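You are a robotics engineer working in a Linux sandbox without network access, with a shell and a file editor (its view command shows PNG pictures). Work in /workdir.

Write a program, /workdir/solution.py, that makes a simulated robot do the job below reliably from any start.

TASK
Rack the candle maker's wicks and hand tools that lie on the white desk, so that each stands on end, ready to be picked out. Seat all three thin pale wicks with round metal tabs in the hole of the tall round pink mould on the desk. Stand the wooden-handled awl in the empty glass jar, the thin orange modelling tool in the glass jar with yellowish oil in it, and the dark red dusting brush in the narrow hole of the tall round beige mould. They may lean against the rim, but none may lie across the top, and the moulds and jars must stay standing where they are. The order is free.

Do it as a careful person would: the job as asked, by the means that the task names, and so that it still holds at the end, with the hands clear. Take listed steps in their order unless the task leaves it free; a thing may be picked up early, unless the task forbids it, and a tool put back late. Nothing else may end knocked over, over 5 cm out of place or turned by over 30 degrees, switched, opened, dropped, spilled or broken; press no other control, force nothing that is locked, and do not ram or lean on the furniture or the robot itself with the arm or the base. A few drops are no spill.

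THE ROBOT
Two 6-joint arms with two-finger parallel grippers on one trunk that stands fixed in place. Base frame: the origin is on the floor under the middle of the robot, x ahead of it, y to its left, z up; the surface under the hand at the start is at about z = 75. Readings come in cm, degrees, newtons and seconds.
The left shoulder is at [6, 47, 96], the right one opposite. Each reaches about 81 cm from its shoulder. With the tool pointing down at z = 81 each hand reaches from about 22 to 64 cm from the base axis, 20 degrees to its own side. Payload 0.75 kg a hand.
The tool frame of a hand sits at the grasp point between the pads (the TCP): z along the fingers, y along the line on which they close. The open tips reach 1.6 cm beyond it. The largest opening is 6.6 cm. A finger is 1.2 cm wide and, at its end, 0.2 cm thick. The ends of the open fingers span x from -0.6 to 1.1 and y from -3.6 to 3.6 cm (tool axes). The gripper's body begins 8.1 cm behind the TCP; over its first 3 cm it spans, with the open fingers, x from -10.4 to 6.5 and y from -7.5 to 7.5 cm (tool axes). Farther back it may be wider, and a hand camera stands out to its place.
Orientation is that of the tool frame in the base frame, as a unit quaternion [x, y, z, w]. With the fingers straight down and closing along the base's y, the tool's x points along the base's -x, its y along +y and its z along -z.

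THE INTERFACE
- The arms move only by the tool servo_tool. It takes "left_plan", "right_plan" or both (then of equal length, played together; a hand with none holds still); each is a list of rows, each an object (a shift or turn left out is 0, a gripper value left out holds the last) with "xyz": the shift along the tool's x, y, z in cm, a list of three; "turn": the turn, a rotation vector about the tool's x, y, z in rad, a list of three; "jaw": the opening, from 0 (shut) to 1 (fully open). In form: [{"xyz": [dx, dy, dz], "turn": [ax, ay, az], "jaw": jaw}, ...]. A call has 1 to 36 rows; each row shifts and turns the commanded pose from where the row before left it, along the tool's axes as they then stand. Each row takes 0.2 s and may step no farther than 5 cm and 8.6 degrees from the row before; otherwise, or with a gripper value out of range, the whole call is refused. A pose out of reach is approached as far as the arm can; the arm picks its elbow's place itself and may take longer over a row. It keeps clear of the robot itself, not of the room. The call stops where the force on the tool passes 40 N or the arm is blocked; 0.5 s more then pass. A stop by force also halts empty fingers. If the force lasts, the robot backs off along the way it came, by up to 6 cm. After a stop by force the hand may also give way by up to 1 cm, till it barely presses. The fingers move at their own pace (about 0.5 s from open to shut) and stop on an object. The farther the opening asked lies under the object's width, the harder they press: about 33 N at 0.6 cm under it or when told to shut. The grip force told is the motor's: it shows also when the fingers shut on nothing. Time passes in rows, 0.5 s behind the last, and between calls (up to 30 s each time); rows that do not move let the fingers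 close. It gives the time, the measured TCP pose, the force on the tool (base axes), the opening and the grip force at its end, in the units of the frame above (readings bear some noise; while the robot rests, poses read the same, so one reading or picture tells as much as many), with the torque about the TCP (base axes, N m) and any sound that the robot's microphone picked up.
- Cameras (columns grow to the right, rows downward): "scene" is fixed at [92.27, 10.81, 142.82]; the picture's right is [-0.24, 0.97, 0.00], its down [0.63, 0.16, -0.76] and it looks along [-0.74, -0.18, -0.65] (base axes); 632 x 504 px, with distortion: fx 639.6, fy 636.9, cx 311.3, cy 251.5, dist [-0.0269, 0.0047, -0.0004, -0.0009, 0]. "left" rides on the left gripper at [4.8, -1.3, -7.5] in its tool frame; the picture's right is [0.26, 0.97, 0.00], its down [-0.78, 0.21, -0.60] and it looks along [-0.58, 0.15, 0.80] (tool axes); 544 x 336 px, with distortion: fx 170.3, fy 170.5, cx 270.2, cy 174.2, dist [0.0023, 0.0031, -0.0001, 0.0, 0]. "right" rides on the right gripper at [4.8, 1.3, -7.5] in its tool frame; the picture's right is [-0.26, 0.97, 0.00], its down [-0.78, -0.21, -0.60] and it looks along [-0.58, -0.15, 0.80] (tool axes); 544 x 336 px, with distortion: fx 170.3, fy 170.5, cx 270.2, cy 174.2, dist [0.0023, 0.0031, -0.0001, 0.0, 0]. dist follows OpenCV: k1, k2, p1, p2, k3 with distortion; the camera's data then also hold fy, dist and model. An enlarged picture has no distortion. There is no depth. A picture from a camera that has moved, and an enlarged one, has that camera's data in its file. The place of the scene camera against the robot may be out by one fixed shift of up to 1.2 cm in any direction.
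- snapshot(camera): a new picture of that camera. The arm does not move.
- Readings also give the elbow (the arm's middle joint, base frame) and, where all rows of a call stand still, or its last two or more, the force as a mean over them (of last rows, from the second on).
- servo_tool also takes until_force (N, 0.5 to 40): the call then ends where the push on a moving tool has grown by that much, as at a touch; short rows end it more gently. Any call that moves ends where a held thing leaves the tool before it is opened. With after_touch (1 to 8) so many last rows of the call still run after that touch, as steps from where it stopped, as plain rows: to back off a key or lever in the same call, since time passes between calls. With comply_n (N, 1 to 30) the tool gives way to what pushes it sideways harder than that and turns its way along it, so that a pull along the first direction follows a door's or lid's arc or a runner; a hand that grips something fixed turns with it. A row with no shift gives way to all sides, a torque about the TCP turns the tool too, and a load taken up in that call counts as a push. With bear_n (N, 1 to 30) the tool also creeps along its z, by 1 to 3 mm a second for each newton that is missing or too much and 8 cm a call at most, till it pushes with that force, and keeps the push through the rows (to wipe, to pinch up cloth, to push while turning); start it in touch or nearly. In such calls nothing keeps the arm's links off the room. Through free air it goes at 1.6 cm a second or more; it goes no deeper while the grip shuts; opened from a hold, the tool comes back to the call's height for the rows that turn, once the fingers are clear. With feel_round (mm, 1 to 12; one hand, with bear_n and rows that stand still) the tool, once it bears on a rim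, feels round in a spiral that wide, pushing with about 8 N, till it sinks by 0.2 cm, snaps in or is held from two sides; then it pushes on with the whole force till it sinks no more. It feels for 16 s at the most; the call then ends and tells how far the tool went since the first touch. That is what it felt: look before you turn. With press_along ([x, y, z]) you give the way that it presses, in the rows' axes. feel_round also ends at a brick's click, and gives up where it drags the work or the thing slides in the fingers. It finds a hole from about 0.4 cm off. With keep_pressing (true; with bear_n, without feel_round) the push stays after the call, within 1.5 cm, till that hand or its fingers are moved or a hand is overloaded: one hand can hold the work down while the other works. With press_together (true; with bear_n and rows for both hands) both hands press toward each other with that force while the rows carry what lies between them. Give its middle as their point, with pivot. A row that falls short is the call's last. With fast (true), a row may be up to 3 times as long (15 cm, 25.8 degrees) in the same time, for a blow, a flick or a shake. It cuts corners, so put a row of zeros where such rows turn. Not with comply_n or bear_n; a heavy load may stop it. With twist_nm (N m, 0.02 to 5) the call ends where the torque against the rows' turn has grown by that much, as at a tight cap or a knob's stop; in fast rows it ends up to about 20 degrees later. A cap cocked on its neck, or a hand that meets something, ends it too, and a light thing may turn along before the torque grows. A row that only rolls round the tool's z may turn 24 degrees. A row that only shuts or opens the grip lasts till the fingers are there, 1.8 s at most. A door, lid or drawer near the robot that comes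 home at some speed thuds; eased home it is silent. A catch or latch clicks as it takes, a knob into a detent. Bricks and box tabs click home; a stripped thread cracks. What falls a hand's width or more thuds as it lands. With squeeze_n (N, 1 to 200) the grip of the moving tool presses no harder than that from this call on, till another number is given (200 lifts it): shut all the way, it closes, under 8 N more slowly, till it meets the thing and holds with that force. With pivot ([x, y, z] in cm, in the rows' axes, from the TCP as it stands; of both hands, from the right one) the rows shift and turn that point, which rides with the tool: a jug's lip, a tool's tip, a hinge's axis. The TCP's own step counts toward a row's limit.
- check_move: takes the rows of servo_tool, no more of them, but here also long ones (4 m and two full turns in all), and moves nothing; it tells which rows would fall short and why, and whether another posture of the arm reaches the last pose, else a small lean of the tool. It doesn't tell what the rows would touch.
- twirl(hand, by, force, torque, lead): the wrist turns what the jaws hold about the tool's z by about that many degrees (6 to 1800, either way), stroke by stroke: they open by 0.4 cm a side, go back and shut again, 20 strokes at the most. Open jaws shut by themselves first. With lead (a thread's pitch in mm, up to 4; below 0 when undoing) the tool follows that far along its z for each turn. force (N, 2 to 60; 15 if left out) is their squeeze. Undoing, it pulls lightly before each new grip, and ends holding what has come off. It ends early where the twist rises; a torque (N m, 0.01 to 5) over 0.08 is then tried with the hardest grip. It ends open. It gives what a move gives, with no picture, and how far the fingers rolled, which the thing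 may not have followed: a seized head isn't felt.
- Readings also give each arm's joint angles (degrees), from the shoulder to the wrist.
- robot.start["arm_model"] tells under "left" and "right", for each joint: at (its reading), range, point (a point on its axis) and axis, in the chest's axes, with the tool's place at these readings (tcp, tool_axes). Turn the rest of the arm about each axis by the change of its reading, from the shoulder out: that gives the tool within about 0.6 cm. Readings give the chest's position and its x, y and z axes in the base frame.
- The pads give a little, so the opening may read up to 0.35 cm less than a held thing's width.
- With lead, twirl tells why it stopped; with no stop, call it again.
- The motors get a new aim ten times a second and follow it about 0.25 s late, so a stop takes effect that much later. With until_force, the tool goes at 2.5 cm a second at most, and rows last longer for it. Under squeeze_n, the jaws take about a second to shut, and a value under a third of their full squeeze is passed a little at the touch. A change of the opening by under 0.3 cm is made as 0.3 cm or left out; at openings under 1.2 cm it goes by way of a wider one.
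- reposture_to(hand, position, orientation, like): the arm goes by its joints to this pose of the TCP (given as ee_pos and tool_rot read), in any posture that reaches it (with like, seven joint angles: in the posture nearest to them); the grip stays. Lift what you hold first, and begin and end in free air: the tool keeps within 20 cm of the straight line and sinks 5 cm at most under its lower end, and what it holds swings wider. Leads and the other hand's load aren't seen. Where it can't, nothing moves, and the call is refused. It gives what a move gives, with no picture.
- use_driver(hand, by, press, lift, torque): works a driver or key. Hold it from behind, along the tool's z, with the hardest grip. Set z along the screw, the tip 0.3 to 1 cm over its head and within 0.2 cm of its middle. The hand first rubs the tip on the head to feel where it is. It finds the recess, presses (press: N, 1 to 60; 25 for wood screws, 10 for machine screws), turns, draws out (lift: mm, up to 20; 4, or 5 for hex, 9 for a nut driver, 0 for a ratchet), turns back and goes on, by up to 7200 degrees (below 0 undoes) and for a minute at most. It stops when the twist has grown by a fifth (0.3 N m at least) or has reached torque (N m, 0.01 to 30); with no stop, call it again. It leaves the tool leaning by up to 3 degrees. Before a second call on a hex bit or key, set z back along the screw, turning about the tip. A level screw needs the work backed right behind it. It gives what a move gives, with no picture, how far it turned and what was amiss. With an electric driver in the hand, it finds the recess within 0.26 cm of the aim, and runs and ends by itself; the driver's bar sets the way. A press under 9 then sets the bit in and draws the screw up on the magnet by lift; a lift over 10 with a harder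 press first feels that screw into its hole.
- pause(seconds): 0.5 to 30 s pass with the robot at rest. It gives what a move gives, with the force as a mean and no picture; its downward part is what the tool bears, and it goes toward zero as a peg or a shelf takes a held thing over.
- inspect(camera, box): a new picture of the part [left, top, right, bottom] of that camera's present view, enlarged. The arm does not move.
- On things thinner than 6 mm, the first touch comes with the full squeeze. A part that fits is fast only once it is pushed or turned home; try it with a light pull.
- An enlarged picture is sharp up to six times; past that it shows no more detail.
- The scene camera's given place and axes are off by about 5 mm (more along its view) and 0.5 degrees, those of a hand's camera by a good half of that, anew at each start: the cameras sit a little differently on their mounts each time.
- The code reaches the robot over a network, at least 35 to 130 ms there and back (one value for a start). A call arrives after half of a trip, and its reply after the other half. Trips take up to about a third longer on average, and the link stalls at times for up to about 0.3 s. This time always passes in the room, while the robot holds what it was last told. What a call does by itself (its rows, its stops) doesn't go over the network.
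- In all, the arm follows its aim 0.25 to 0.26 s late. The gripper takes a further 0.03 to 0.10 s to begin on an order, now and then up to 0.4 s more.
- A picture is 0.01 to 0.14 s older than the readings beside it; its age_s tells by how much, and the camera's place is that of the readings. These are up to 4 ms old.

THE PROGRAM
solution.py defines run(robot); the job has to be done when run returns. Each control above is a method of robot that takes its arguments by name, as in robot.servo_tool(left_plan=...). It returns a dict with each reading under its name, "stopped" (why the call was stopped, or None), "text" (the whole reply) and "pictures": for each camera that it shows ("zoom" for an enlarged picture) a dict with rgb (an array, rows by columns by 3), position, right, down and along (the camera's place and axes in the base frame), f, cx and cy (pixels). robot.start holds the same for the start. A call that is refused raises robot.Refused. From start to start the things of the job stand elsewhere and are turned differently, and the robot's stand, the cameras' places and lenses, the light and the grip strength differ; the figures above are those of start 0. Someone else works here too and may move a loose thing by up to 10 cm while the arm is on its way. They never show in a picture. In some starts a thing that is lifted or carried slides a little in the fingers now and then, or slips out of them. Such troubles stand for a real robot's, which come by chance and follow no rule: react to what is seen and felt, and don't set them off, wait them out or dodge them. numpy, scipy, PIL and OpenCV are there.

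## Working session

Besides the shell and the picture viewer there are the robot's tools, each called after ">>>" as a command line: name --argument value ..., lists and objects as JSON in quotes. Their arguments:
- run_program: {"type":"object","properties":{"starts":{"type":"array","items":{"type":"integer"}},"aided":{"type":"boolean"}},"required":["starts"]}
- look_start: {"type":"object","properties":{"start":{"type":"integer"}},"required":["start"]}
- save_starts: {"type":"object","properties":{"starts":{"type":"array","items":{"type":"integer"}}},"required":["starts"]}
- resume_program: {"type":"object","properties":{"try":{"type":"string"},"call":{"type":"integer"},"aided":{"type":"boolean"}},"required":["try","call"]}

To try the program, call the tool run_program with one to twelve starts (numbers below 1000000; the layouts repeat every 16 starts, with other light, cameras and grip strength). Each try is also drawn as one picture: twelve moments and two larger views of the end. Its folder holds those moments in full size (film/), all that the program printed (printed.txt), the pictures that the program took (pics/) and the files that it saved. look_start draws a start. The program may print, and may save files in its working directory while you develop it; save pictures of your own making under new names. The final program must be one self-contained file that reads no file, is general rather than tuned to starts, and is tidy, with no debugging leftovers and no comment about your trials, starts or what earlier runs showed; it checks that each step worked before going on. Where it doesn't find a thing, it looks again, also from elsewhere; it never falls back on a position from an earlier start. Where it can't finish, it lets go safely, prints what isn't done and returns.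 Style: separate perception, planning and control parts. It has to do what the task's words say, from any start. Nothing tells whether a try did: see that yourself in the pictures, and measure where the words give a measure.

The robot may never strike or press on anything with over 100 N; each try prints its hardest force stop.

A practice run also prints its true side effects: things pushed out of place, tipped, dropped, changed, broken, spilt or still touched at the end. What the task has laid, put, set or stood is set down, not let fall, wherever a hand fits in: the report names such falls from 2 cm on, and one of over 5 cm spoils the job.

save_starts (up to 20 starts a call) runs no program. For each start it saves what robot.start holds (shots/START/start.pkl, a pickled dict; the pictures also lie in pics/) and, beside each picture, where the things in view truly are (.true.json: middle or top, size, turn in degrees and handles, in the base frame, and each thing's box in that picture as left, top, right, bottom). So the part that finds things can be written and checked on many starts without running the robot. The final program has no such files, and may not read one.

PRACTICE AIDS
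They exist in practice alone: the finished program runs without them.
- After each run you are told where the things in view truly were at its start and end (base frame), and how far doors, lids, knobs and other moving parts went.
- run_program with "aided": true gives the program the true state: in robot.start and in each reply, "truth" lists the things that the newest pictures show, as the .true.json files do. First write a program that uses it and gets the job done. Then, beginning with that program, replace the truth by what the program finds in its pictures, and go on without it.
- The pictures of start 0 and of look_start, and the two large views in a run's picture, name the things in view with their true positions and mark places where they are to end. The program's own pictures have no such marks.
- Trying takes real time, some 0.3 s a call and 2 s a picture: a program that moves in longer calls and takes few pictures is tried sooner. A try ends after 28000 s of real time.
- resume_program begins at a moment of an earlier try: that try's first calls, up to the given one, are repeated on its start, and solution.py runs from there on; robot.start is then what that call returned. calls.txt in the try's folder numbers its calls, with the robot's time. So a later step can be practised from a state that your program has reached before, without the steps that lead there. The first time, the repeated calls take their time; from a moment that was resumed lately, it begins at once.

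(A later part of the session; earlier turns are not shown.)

View /workdir/tmp/b.png

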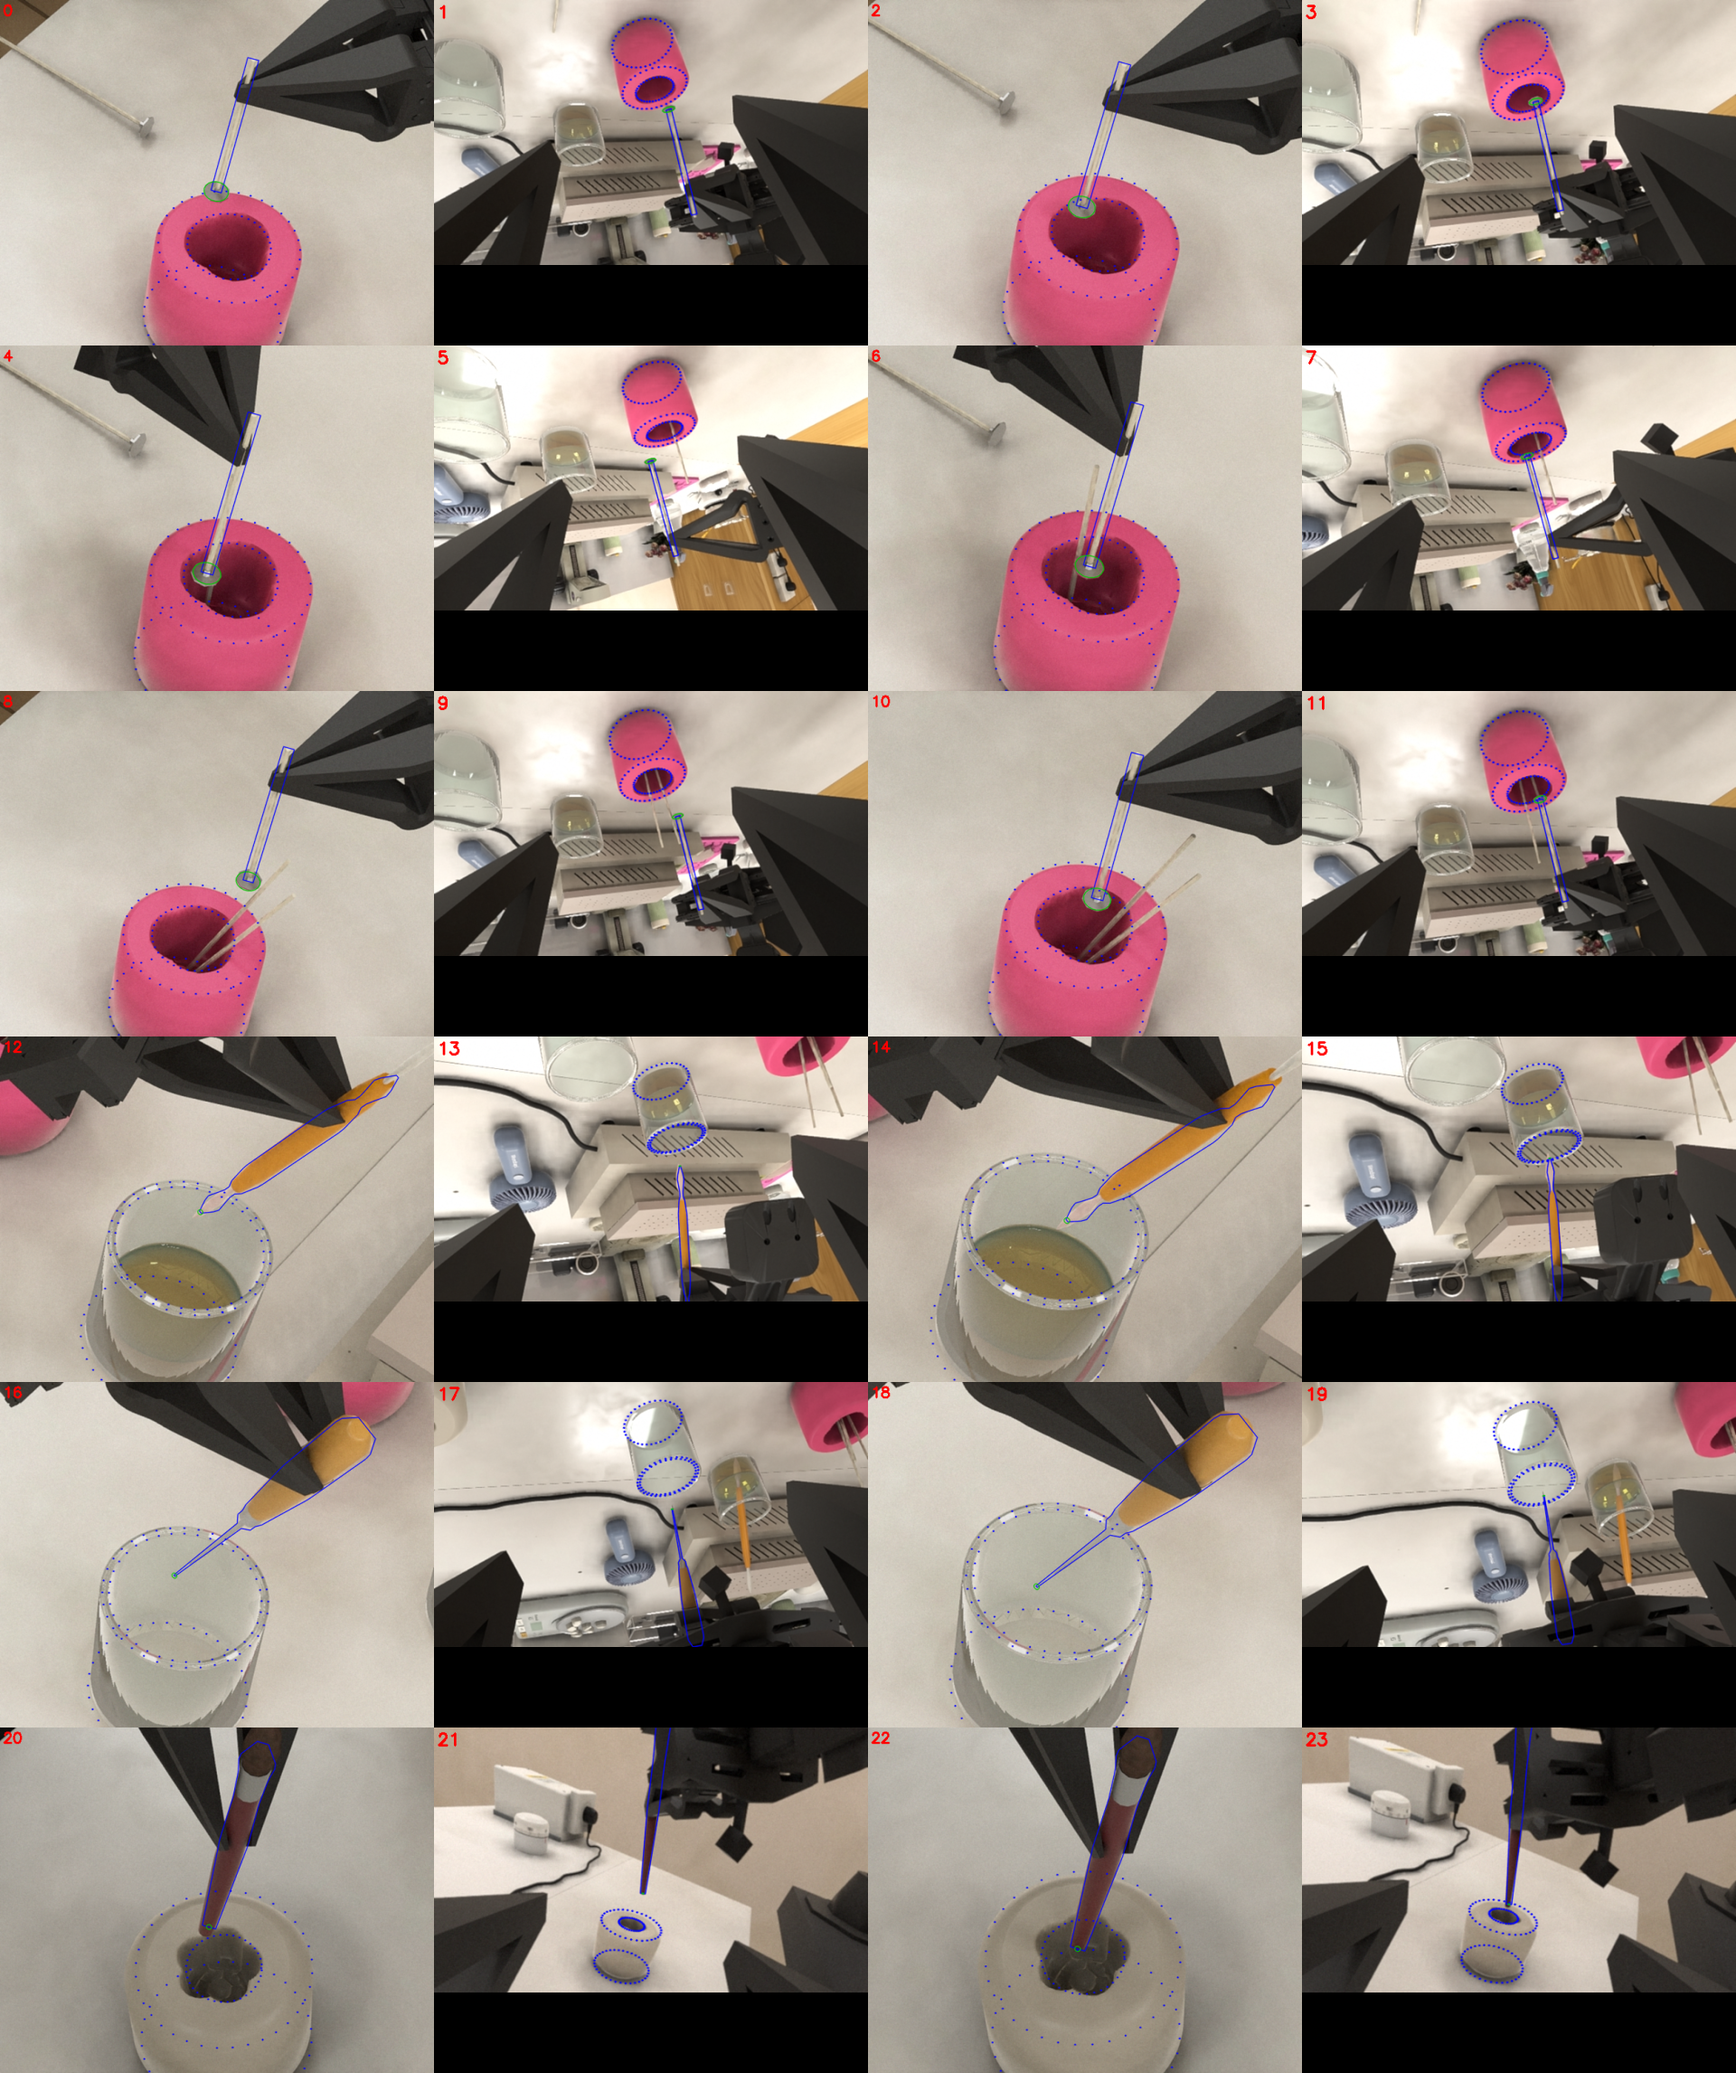

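```bash
cd /workdir && wc -l src/*.py dev/*.py dev/*.sh && cat src/1_head.py
```

```text
  216 src/1_head.py
  374 src/2_perception.py
  324 src/3_planning.py
  134 src/4_control.py
  108 src/5_job.py
    8 dev/data.py
   77 dev/exp.py
   30 dev/kin.py
   25 dev/lib.py
   13 dev/mont.py
   14 dev/plantest.py
   16 dev/probe.py
   24 dev/probe2.py
   10 dev/show.py
   73 dev/stub.py
   14 dev/t_aim.py
   20 dev/t_survey.py
   17 dev/tri.py
   21 dev/truth.py
   48 dev/truthfit.py
    6 dev/aided.sh
 1572 total
"""Racks a candle maker's wicks and hand tools: each is stood on end in its mould or jar.

Every loose thing is treated as a rod. One hand pinches it off the desk under the eye of its own
camera and turns it upright; the scene camera and the other hand's camera then measure where its
foot is against the mouth of its holder, and it is lowered to the holder's floor and let go.

Parts: things and geometry, perception, planning, control, and the job that ties them together.
Lengths are in cm and in the base frame, angles in radians unless they say otherwise.
"""
import copy
import itertools
from dataclasses import dataclass, field, replace
from typing import NamedTuple

import cv2
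import numpy as np
from scipy.spatial.transform import Rotation

# ======================================================================================
# Things and geometry
# ======================================================================================

DEG = np.pi / 180
EX, EY, UP = np.eye(3)
DESK_Z = 75.0
WORK_X, WORK_Y = (19.0, 66.0), (-56.0, 50.0)      # the part of the desk that the hands reach
HANDS = ("left", "right")


@dataclass(frozen=True)
class HolderKind:
    """A round mould or jar. Heights count from the desk."""
    name: str
    radius: float
    height: float
    hole: float             # radius
    floor: float            # to which a rod is lowered
    colour: tuple           # redness and yellowness against the white desk; of a jar, its content's
    glass: bool = False


@dataclass(frozen=True)
class RodKind:
    """A long thing. Distances count from its foot, the end that goes into the holder."""
    name: str
    count: int
    holder: HolderKind
    profile: tuple          # (distance, radius) from foot to head
    colour: tuple
    body: tuple             # the stretch that has that colour
    rest: tuple             # height of foot and head over the desk where it lies
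    grips: tuple            # where it may be held, the best first
    opening: float          # of the jaws as they go round it
    release: float          # the same as they let go
    slant: float            # liked best between the fingers and the square to the rod, degrees
    lean: float             # with which it is set down, degrees
    seat: float             # of its foot from the holder's middle, the way that it leans
    tab: float = 0.0        # radius of the disc at its foot
    reversible: bool = False

    @property
    def length(self):
        return self.profile[-1][0]

    def radius(self, distance):
        return np.interp(distance, *zip(*self.profile))


PINK_MOULD = HolderKind("pink mould", radius=3.4, height=6.0, hole=2.0, floor=2.1, colour=(0.88, -0.37))
BEIGE_MOULD = HolderKind("beige mould", radius=3.5, height=6.0, hole=1.5, floor=3.4, colour=(0.04, 0.1))
EMPTY_JAR = HolderKind("empty jar", radius=3.1, height=6.8, hole=2.85, floor=0.7, colour=(), glass=True)
OIL_JAR = replace(EMPTY_JAR, name="jar with oil", colour=(0.1, 0.36))
HOLDER_KINDS = (PINK_MOULD, BEIGE_MOULD, OIL_JAR, EMPTY_JAR)

WICK = RodKind(
    "wick", 3, PINK_MOULD, profile=((0, 0.1), (10, 0.1)),
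    colour=(0.04, 0.13), body=(0.4, 10), rest=(0.58, 0.08), grips=(7.8, 7.0),
    opening=1.5, release=0.8, slant=5, lean=0, seat=0.65, tab=0.58)
MODELLING_TOOL = RodKind(
    "modelling tool", 1, OIL_JAR,
    profile=((0, 0.05), (1.2, 0.35), (2.6, 0.17), (3.3, 0.17), (3.35, 0.28), (5, 0.45),
             (12.2, 0.45), (13.85, 0.28), (13.9, 0.17), (14.6, 0.17), (16, 0.35), (17.2, 0.05)),
    colour=(0.37, 0.88), body=(3.35, 13.85), rest=(0.45, 0.45), grips=(10.2, 11.2, 9.4, 12.2),
    opening=2.4, release=2.4, slant=20, lean=27, seat=-1.6, reversible=True)
AWL = RodKind(
    "awl", 1, EMPTY_JAR,
    profile=((0, 0.03), (5.1, 0.12), (5.15, 0.35), (5.95, 0.37), (6, 0.45), (9, 0.72), (13, 0.8),
             (13.8, 0.45)),
    colour=(0.27, 0.49), body=(6, 13.8), rest=(0.65, 0.8), grips=(10.6, 11.6, 9.6),
    opening=3.2, release=3.2, slant=20, lean=27, seat=-1.6)
BRUSH = RodKind(
    "brush", 1, BEIGE_MOULD,
    profile=((0, 0.27), (8, 0.53), (11.5, 0.48), (13.6, 0.55), (14.8, 0.68), (16.2, 0.2)),
    colour=(0.56, -0.05), body=(0, 11.5), rest=(0.45, 0.68), grips=(8.6, 9.8, 7.4, 11),
    opening=2.6, release=2.6, slant=20, lean=15, seat=-0.2)
ROD_KINDS = (WICK, MODELLING_TOOL, AWL, BRUSH)


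def unit(v):
    return v / np.maximum(np.linalg.norm(v, axis=-1, keepdims=True), 1e-9)


def level(v):
    """The horizontal part of a vector."""
    return v * [1.0, 1.0, 0.0]


def heading(azimuth, elevation=0.0):
    azimuth, elevation = np.broadcast_arrays(azimuth, elevation)
    flat = np.cos(elevation)
    return np.stack([flat * np.cos(azimuth), flat * np.sin(azimuth), np.sin(elevation)], -1)


def turn(axis, angle):
    """Rotation matrices about unit axes."""
    return Rotation.from_rotvec(np.asarray(angle)[..., None] * axis).as_matrix()


def turn_between(a, b):
    """The least rotation that takes the unit vector a to b."""
    normal = np.cross(a, b)
    return turn(unit(normal), np.arctan2(np.linalg.norm(normal, axis=-1), np.sum(a * b, -1)))


def segment_distance(points, a, b):
    share = np.clip(np.sum((points - a) * (b - a), -1) / np.sum((b - a) ** 2, -1), 0, 1)
    return np.linalg.norm(points - a - share[..., None] * (b - a), axis=-1)


def combinations(*choices):
    """One array for each list of choices; together they run through all combinations."""
    return np.array(np.meshgrid(*choices, indexing="ij"), float).reshape(len(choices), -1)


class Pose(NamedTuple):
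    """Place and axes of a hand's tool frame; it may also hold a whole batch of them."""
    pos: np.ndarray
    rot: np.ndarray

    def shifted(self, by):
        return Pose(self.pos + by, self.rot)

    def pick(self, index):
        return Pose(self.pos[index], self.rot[index])


@dataclass(eq=False)
class Rod:
    """A long thing in space; it may also hold a whole batch of places for it."""
    kind: RodKind
    foot: np.ndarray
    axis: np.ndarray
    score: float = 0.0

    def at(self, distance):
        if np.ndim(distance):
            return self.foot[..., None, :] + distance[:, None] * self.axis[..., None, :]
        return self.foot + distance * self.axis

    @property
    def head(self):
        return self.at(self.kind.length)

    @property
    def middle(self):
        """Of its body."""
        return self.at(np.mean(self.kind.body))

    def shifted(self, by):
        return replace(self, foot=self.foot + by)

    def reversed(self):
        return replace(self, foot=self.head, axis=-self.axis)

    def in_tool(self, pose):
        return Rod(self.kind, (self.foot - pose.pos) @ pose.rot, self.axis @ pose.rot)

    def in_base(self, pose):
        return Rod(self.kind, pose.pos + pose.rot @ self.foot, pose.rot @ self.axis)


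def lying_rod(kind, middle, direction):
    """The rod as it rests on the desk, with its head that way from the middle of its body."""
    along = unit(level(direction))
    foot = level(middle) - np.mean(kind.body) * along + (DESK_Z + kind.rest[0]) * UP
    return Rod(kind, foot, unit(kind.length * along + (kind.rest[1] - kind.rest[0]) * UP))


@dataclass(eq=False)
class Holder:
    kind: HolderKind
    mouth: np.ndarray
    score: float = 0.0

    def at(self, height):
        return self.mouth + np.multiply.outer(np.subtract(height, self.kind.height), UP)

    def shifted(self, by):
        return replace(self, mouth=self.mouth + by)


@dataclass
class Desk:
    """What is known of the things. Racked rods are kept relative to their holder's mouth."""
    holders: dict = field(default_factory=dict)
    lying: list = field(default_factory=list)
    racked: list = field(default_factory=list)

    def standing(self):
        return [rod.shifted(self.holders[rod.kind.holder].mouth) for rod in self.racked
                if rod.kind.holder in self.holders]

    def racked_count(self, kind):
        return sum(rod.kind is kind for rod in self.racked)
```

```bash
cd /workdir && cat src/2_perception.py
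```

```text
# ======================================================================================
# Perception
# ======================================================================================

PLAN_DETAIL = 14.0          # pixels per cm in a plan of the desk
SURE_ROD, SURE_HOLDER = 0.45, 0.72          # the least scores of things that count as seen
DESK_SPOTS = combinations(np.arange(*WORK_X, 1.5), np.arange(*WORK_Y, 1.5), (DESK_Z,)).T


def ramp(value, zero, one):
    return np.clip((value - zero) / (one - zero), 0, 1)


def blurred(layer, sigma):
    return cv2.GaussianBlur(layer, (0, 0), sigma) if sigma else layer


class View:
    """A picture, the pinhole camera that took it, and the layers that things are sought in.

    Tint is the logarithm of the white desk's colour. Where the picture shows nothing, it is black."""

    def __init__(self, rgb, place, matrix, tint):
        self.rgb, self.place, self.matrix, self.tint = rgb, place, matrix, tint
        self.blur = 0.0
        self._layers = {}

    @classmethod
    def of(cls, picture, tint=None):
        lens = np.array([[picture["f"], 0, picture["cx"]], [0, picture["f"], picture["cy"]], [0, 0, 1]])
        axes = np.array([picture["right"], picture["down"], picture["along"]])
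        view = cls(np.asarray(picture["rgb"], np.float32), np.array(picture["position"], float), lens @ axes, tint)
        if tint is None:
            colours = np.log(view.sample(view.rgb, DESK_SPOTS[None])[0] + 8)
            whiteness = colours.min(1)
            view.tint = np.median(colours[whiteness > np.sort(whiteness)[-20] - 0.4], 0)
        return view

    def but(self, **changes):
        """The same picture with another place or blur."""
        view = copy.copy(self)
        vars(view).update(changes)
        return view

    @property
    def size(self):
        return np.array(self.rgb.shape[1::-1])

    def project(self, points):
        rays = (points - self.place).reshape(-1, 3) @ self.matrix.T
        return (rays[:, :2] / np.maximum(rays[:, 2:], 0.5)).reshape(*points.shape[:-1], 2)

    def cast(self, pixels, z):
        """Where the rays through the pixels reach the height z."""
        rays = np.insert(np.asarray(pixels, float), 2, 1, axis=-1) @ np.linalg.inv(self.matrix).T
        return self.place + rays * (z - self.place[2]) / rays[..., 2:]

    def sample(self, layer, points):
        pixels = self.project(points).astype(np.float32).reshape(len(points), -1, 2)
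        return cv2.remap(layer, pixels, None, cv2.INTER_LINEAR).reshape(points.shape[:-1] + layer.shape[2:])

    def layer(self, make, *arguments):
        """What make draws from this picture, blurred; each is worked out once."""
        sharp, soft = ((make, arguments, blur) for blur in (0.0, self.blur))
        if sharp not in self._layers:
            self._layers[sharp] = make(self.but(blur=0.0), *arguments).astype(np.float32)
        if soft not in self._layers:
            self._layers[soft] = blurred(self._layers[sharp], self.blur)
        return self._layers[soft]

    def outline(self, lines):
        """How well edges run along the pieces of lines given by their points: 1 at best, 0 by chance."""
        across, down = np.moveaxis(unit(np.diff(self.project(lines), axis=-2)), -1, 0)
        edge = self.sample(self.layer(edges), (lines[..., 1:, :] + lines[..., :-1, :]) / 2)
        return edge[..., 0] * (down ** 2 - across ** 2) - 2 * edge[..., 1] * across * down


def tones(view):
    """Brightness, redness and yellowness against the desk, as logarithms."""
    red, green, blue = np.moveaxis(np.log(blurred(view.rgb, 0.7) + 8) - view.tint, -1, 0)
    bright = np.maximum(red, green)
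    return np.dstack([bright - np.percentile(bright[::4, ::4], 92), red - green, green - blue])


def edges(view):
    """Edges as vectors up to 1 long, at twice the angle of their normal, so that their sign drops out."""
    weighted = view.layer(tones) * np.float32([1.0, 1.0, 1.5])
    dx, dy = (cv2.Sobel(weighted, -1, *order, scale=1 / 8) for order in ((1, 0), (0, 1)))
    xx, yy, xy = (blurred(product.sum(2), 0.8) for product in (dx * dx, dy * dy, dx * dy))
    return np.dstack([xx - yy, 2 * xy]) / (np.sqrt(xx + yy) * (np.sqrt(xx + yy) + 0.015) + 1e-9)[..., None]


def shown(view):
    """0 on the black robot and where there is no picture."""
    bright, red, _ = np.moveaxis(view.layer(tones), -1, 0)
    return ramp(bright + 2 * np.maximum(red - 0.15, 0), -1.1, -0.8)


def likeness(view, colour):
    """1 where the picture has the colour. A pale one differs so little from the desk that it is given
    a gentle slope, on which only the contrast to the surroundings counts."""
    bright, red, yellow = np.moveaxis(view.layer(tones), -1, 0)
    strength = np.dot(colour, colour)
    if strength < 0.05:
        return 4 * np.exp(-5 * np.sqrt((red - colour[0]) ** 2 + (yellow - colour[1]) ** 2
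                                       + (0.2 * np.minimum(bright + 0.4, 0)) ** 2))
    along = (red * colour[0] + yellow * colour[1]) / strength
    aside = np.abs(red * colour[1] - yellow * colour[0]) / strength
    return ramp(along, 0.5, 0.75) * ramp(along, 1.55, 1.3) * ramp(aside, 0.3, 0.15)


def plan_view(tiles, low, high):
    """Joins pictures from one place into the view of a camera there that looks straight down at the
    part of the desk between the corners low and high."""
    place = tiles[0].place
    f = PLAN_DETAIL * (place[2] - DESK_Z)
    row, column = PLAN_DETAIL * (place[:2] - low)
    matrix = np.array([[f, 0, column], [0, f, row], [0, 0, 1]]) @ np.array([EY, EX, -UP])
    size = tuple(int(n) for n in PLAN_DETAIL * np.subtract(high, low)[::-1])
    total = 0
    for tile in tiles:
        across, down = (np.clip(np.minimum(np.arange(n), np.arange(n)[::-1]) - 3, 0, 40) for n in tile.size)
        weight = np.outer(down, across).astype(np.float32)
        total = total + cv2.warpPerspective(np.dstack([tile.rgb * weight[..., None], weight]),
                                            matrix @ np.linalg.inv(tile.matrix), size)
    return View(total[..., :3] / np.maximum(total[..., 3:], 1e-3), place, matrix, tiles[0].tint)


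def arc(middle, first, second, radius, degrees):
    """Points round a batch of middles, from the direction first toward second."""
    angle = np.asarray(degrees)[:, None] * DEG
    return middle[:, None] + radius * (np.cos(angle) * first[:, None] + np.sin(angle) * second[:, None])


def rod_scores(view, rods, sunk=0.0):
    """How well each of a batch of rods shows in the view, but for a length that is sunk in a holder.

    Its body must stand out by its colour and stop at its ends, and the rest must show its outline."""
    kind = rods.kind
    side = unit(np.cross(rods.axis, rods.foot - view.place))

    def beside(distances, offsets):
        return rods.at(distances)[:, None] + np.asarray(offsets)[..., None] * side[:, None, None]

    start, end = max(kind.body[0], sunk), kind.body[1]
    near_ends = np.r_[start + 0.2, start + 0.5, end - 0.5, end - 0.2]
    past_ends = np.r_[start - 0.2, start - 0.6, end + 0.6, end + 0.2]
    distances = np.r_[near_ends, past_ends, np.linspace(start + 1, end - 1, 11)]
    radius = kind.radius(np.clip(distances, start, end))
    strip = beside(distances, [-radius - 0.2, radius + 0.2, 0 * radius, -radius / 2, radius / 2])
    colour = view.sample(view.layer(likeness, kind.colour), strip)
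    contrast = np.tanh(1.5 * np.maximum(colour[:, 2:].mean(1) - colour[:, :2].max(1), 0))
    if kind.tab:
        # An edge may pass through the pale colour, but only a stem differs from both sides alike.
        left, right, inside = np.moveaxis(view.sample(view.layer(tones), strip[:, :3]) * [0.15, 1, 1], 1, 0)
        contrast *= ramp(np.sum(unit(inside - left) * unit(inside - right), -1), -0.2, 0.3)
        across = view.sample(view.layer(tones), beside(np.zeros(1), kind.tab * np.c_[[-0.65, 0.65, -1.6, 1.6]]))
        rest = view.outline(arc(rods.foot, side, np.cross(side, rods.axis), kind.tab, np.arange(0, 361, 30)))
        rest = rest.mean(1) + 0.5 * np.tanh(4 * np.linalg.norm(across[:, :2] - across[:, 2:], axis=-1).min((1, 2)))
    else:
        bare = np.linspace(*((end, kind.length - 0.3) if end < kind.length else (0.5, start)), 8)
        rest = view.outline(beside(bare, np.outer([-1, 1], kind.radius(bare)))).mean((1, 2))
    covered = 1 - view.sample(view.layer(shown), rods.at(distances[8:]))
    body = np.maximum(contrast[:, 8:], 0.3 * covered).mean(1)
    ends = contrast[:, :4].mean(1) - contrast[:, 4:8].mean(1)
    return body * (0.85 if sunk else 0.7 + 0.3 * rest) + 0.25 * ends


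def holder_scores(view, holders):
    """How well each of a batch of holders shows in the view, by its outline and its mouth."""
    kind, mouth = holders.kind, holders.mouth
    far = unit(level(mouth - view.place))
    left = np.cross(UP, far)
    all_round = np.arange(0, 361, 20)

    def ring(radius, degrees=all_round, middle=mouth):
        return arc(middle, far, left, radius, degrees)

    flanks = ring(kind.radius, (-90, 90))[:, :, None] - np.linspace(0.5, 0.6 * kind.height, 5)[:, None] * UP
    flanks = view.outline(flanks).mean((1, 2))
    if kind.glass:
        rim = np.mean([view.outline(ring(1.015 * radius)) for radius in (kind.hole, kind.radius)], (0, 2))
        return rim + 0.3 * flanks
    hole = 0
    for width in (0.15, 0.35, 0.6):
        inner, outer = (view.sample(view.layer(tones), ring(kind.hole + by, all_round[1:]))[..., 0] for by in (-width, width))
        hole += np.tanh((outer - inner) / 0.3).mean(1) / 3
    face = ring(0.75 * kind.radius, all_round[1:])
    face = np.minimum(view.sample(view.layer(likeness, kind.colour), face), 1).mean(1)
    return face * (0.9 * hole + 0.2 * flanks)


def best_fit(view, scores, vary, reach, step, rounds=3):
    """The thing that shows best among vary(offsets), on a grid of offsets and then on finer ones.

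    Where the picture leaves it open, small offsets are preferred."""
    reach, step, best = np.array(reach, float), np.array(step, float), np.zeros(len(reach))
    pull = 0.02 / reach ** 2
    for _ in range(rounds):
        grid = best + combinations(*(np.arange(-n, n + 1) for n in np.round(reach / step))).T * step
        parts = np.array_split(grid, len(grid) // 2000 + 1)
        values = np.concatenate([scores(view, vary(*part.T[..., None])) for part in parts])
        index = np.argmax(values - grid ** 2 @ pull)
        best, reach, step = grid[index], step, step / 3
    return replace(vary(*best[:, None]), score=values[index])


def fit_lying(view, rod, reach, swing=9 * DEG):
    """The lying rod as the view shows it, within reach (along and across) of where it is thought to be."""
    along = unit(level(rod.axis))
    across = np.cross(UP, along)
    fine = 1.0 if rod.kind.tab else 2.0

    def vary(ahead, aside, angle):
        return lying_rod(rod.kind, rod.middle + ahead * along + aside * across, along + angle * across)

    return best_fit(view, rod_scores, vary, (*reach, swing), (0.45, 0.12 * fine, 1.5 * DEG * fine))


def fit_holder(view, holder, reach):
    return best_fit(view, holder_scores, lambda x, y: holder.shifted(x * EX + y * EY), (reach, reach), (0.15, 0.15))


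def peaks(layer, spacing, most):
    """Rows and columns of the highest local maxima."""
    tops = np.argwhere((layer > 0) & (layer >= cv2.dilate(layer, np.ones((spacing, spacing), np.uint8))))
    return tops[np.argsort(-layer[tuple(tops.T)])[:most]]


def on_desk(points):
    return np.all((points[..., :2] > (WORK_X[0], WORK_Y[0])) & (points[..., :2] < (WORK_X[1], WORK_Y[1])), -1)


def seek_holders(plan, kind, known):
    """Likely places of a holder of that shape in a plan of the desk: the known ones, and where
    edges form a ring as wide as its mouth."""
    scale = (plan.place[2] - DESK_Z) / (plan.place[2] - DESK_Z - kind.height) * PLAN_DETAIL
    radius = scale * ((kind.hole + kind.radius) / 2 if kind.glass else kind.hole)
    down, across = np.indices((2 * int(radius) + 17,) * 2) - (int(radius) + 8)
    distance = np.hypot(across, down) + 1e-6
    ring = np.exp(-((distance - radius) / 3) ** 2) / distance ** 2
    edge = plan.layer(edges)
    votes = (cv2.filter2D(edge[..., 0], -1, ring * (across ** 2 - down ** 2))
             + cv2.filter2D(edge[..., 1], -1, ring * 2 * across * down))
    mouths = plan.cast(peaks(votes, 15, 80)[:, ::-1], DESK_Z + kind.height)
    mouths = mouths[on_desk(mouths)]
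    if len(mouths):
        mouths = mouths[np.argsort(-holder_scores(plan.but(blur=1.5), Holder(kind, mouths)))[:8]]
    return [fit_holder(plan, Holder(kind, mouth), 0.6) for mouth in [*known, *mouths]]


def oiliness(view, jar):
    inside = arc(jar.at(np.array([1.0, 2.0, 3.0])), EX[None], EY[None], 1.5, np.arange(0, 360, 30))
    return np.median(view.sample(view.layer(tones), inside)[..., 2])


def find_holders(plan, desk):
    """The holders in a plan of the desk. One that is still where it was is taken on less evidence."""
    found = {}
    for kind in HOLDER_KINDS:
        known = [desk.holders[kind].mouth] if kind in desk.holders else []
        best = SURE_HOLDER
        for holder in seek_holders(plan, kind, known):
            score = holder.score + sum(0.2 * (np.linalg.norm(holder.mouth - mouth) < 1) for mouth in known)
            free = all(np.linalg.norm(holder.mouth - other.mouth) > 5.5
                       for other in found.values() if other.kind is not kind)
            if score > best and free and (not kind.glass or (oiliness(plan, holder) > 0.08) == (kind is OIL_JAR)):
                found[kind], best = holder, score
    return found


def find_rods(plan, kind, desk):
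    """The rods of that kind that lie in a plan of the desk, the clearest first."""
    width = int(PLAN_DETAIL * (4 * kind.radius(kind.grips[0]) + 0.3)) | 1
    thin = cv2.morphologyEx(plan.layer(likeness, kind.colour), cv2.MORPH_TOPHAT, np.ones((width, width), np.uint8))
    seeds = peaks(blurred(np.minimum(thin, 1), max(width / 8, 1.5)) - 0.2, 15, 1000)
    seeds = plan.cast(seeds[:, ::-1], DESK_Z + np.mean(kind.rest))
    directions = heading(np.arange(0, 180, 2 if kind.tab else 4) * DEG)
    leads = []
    for seed in seeds[on_desk(seeds)][:100 * kind.count]:
        scores = rod_scores(plan, lying_rod(kind, seed, directions))
        leads.append((scores.max(), seed, directions[scores.argmax()]))
    rods = []
    for _, seed, direction in sorted(leads, key=lambda lead: -lead[0]):
        if len(rods) < kind.count + 4 and all(segment_distance(seed, rod.foot, rod.head) > 0.6 for rod in rods):
            ways = [fit_lying(plan, lying_rod(kind, seed, sign * direction), (5, 0.4), 3 * DEG) for sign in (1, -1)]
            rod = max(ways, key=lambda way: way.score)
            rod.margin = abs(ways[0].score - ways[1].score)
            if all(np.linalg.norm(rod.middle - other.middle) > 1 for other in rods):
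                rods.append(rod)
    if kind.holder in desk.holders:     # what stands in the holder seems to lie across its mouth
        mouth = plan.cast(plan.project(desk.holders[kind.holder].mouth), DESK_Z)
        rods = [rod for rod in rods if segment_distance(mouth, rod.foot, rod.head) > kind.holder.hole + 0.5]
    return sorted(rods, key=lambda rod: -rod.score)


def pin(view, holder, reach):
    """The view with its camera shifted so that it shows the holder just where that is thought to be.
    Whatever it shows near the holder is then right relative to it. None if the holder isn't seen."""
    seen = fit_holder(view.but(blur=1.0), holder, reach)
    view.seen = seen
    return view.but(place=view.place + holder.mouth - seen.mouth) if seen.score > SURE_HOLDER - 0.3 else None


def fit_held(view, rod, reach):
    """The rod in the air as the view shows it, at the distance where it is thought to be."""
    side = unit(np.cross(rod.axis, rod.middle - view.place))
    up = unit(np.cross(rod.middle - view.place, side))
    centre = np.mean(rod.kind.body)
    fine = 1.0 if rod.kind.tab else 2.0

    def vary(ahead, aside, angle, nod):
        axis = unit(rod.axis + angle * side + nod * np.cross(side, rod.axis))
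        return Rod(rod.kind, rod.middle + ahead * up + aside * side - centre * axis, axis)

    return best_fit(view, rod_scores, vary, (reach, reach, 12 * DEG, 6 * DEG),
                    (0.3, 0.12 * fine, 1.5 * DEG * fine, 6 * DEG))


def fuse(sightings, expected, mouth):
    """The rod that best explains what pinned views show of it, by least squares on its foot and
    head. Also gives how far its foot may be off, from the views' spread and their disagreement."""
    length = expected.kind.length
    rows, values = [], []

    def claim(direction, shares, rod, doubt):
        rows.append(np.outer(shares, direction).ravel() / doubt)
        values.append(rows[-1] @ np.r_[rod.foot, rod.head])

    for direction in np.eye(3):
        claim(direction, (0.3, 0.7), expected, 1.5)
        claim(direction, (-1, 1), expected, 4 * DEG * length)
    claim(expected.axis, (-1, 1), expected, 0.02)
    for view, rod, twist in sightings:
        side = unit(np.cross(rod.axis, rod.foot - view.place))
        for distance in rod.kind.body:
            point, shares = rod.at(distance), (1 - distance / length, distance / length)
            doubt = 0.08 + twist * np.linalg.norm(point - mouth)
            claim(side, shares, rod, doubt)
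            claim(unit(np.cross(side, point - view.place)), shares, rod, 0.1 + 0.05 * distance)
    rows, values = np.array(rows), np.array(values)
    spread = np.linalg.inv(rows.T @ rows)
    foot, head = np.split(spread @ rows.T @ values, 2)
    misfit = np.sum((rows @ np.r_[foot, head] - values) ** 2) / (len(rows) - 6)
    doubt = np.sqrt(np.linalg.eigvalsh(spread[:2, :2])[-1] * max(misfit, 1))
    return Rod(expected.kind, foot, unit(head - foot), misfit), doubt


def find_standing(views, kind, holder):
    """The rods that pinned views show standing in the holder."""
    def disc(radius, points):
        grid = combinations(*[np.linspace(-1, 1, points)] * 2, (0,)).T
        return radius * grid[np.linalg.norm(grid, axis=1) <= 1]

    depth = holder.kind.height - holder.kind.floor
    room = holder.kind.hole - 0.25
    feet, necks = np.broadcast_arrays(disc(room - kind.tab, 11)[:, None] - depth * UP, disc(room, 23))
    rods = Rod(kind, holder.mouth + feet.reshape(-1, 3), unit(necks - feet).reshape(-1, 3))
    scores = np.array([rod_scores(view, rods, depth + 0.3) for view in views])
    marks = rods.at(np.array([depth + 1, kind.length - 1]))
    found = []
    while len(found) < kind.count:
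        best = np.argmax(scores.sum(0))
        rod = Rod(kind, rods.foot[best], rods.axis[best], scores[:, best].copy())
        if rod.score.max() < SURE_ROD - 0.15:
            break
        found.append(rod)
        for view, row in zip(views, scores):    # a stem that is explained is no proof of another
            side = unit(np.cross(rod.axis, rod.foot - view.place))
            same = np.abs((marks - rod.foot) @ side).mean(1) < 0.2
            row[same] = np.minimum(row[same], 0.28)
    return found
```

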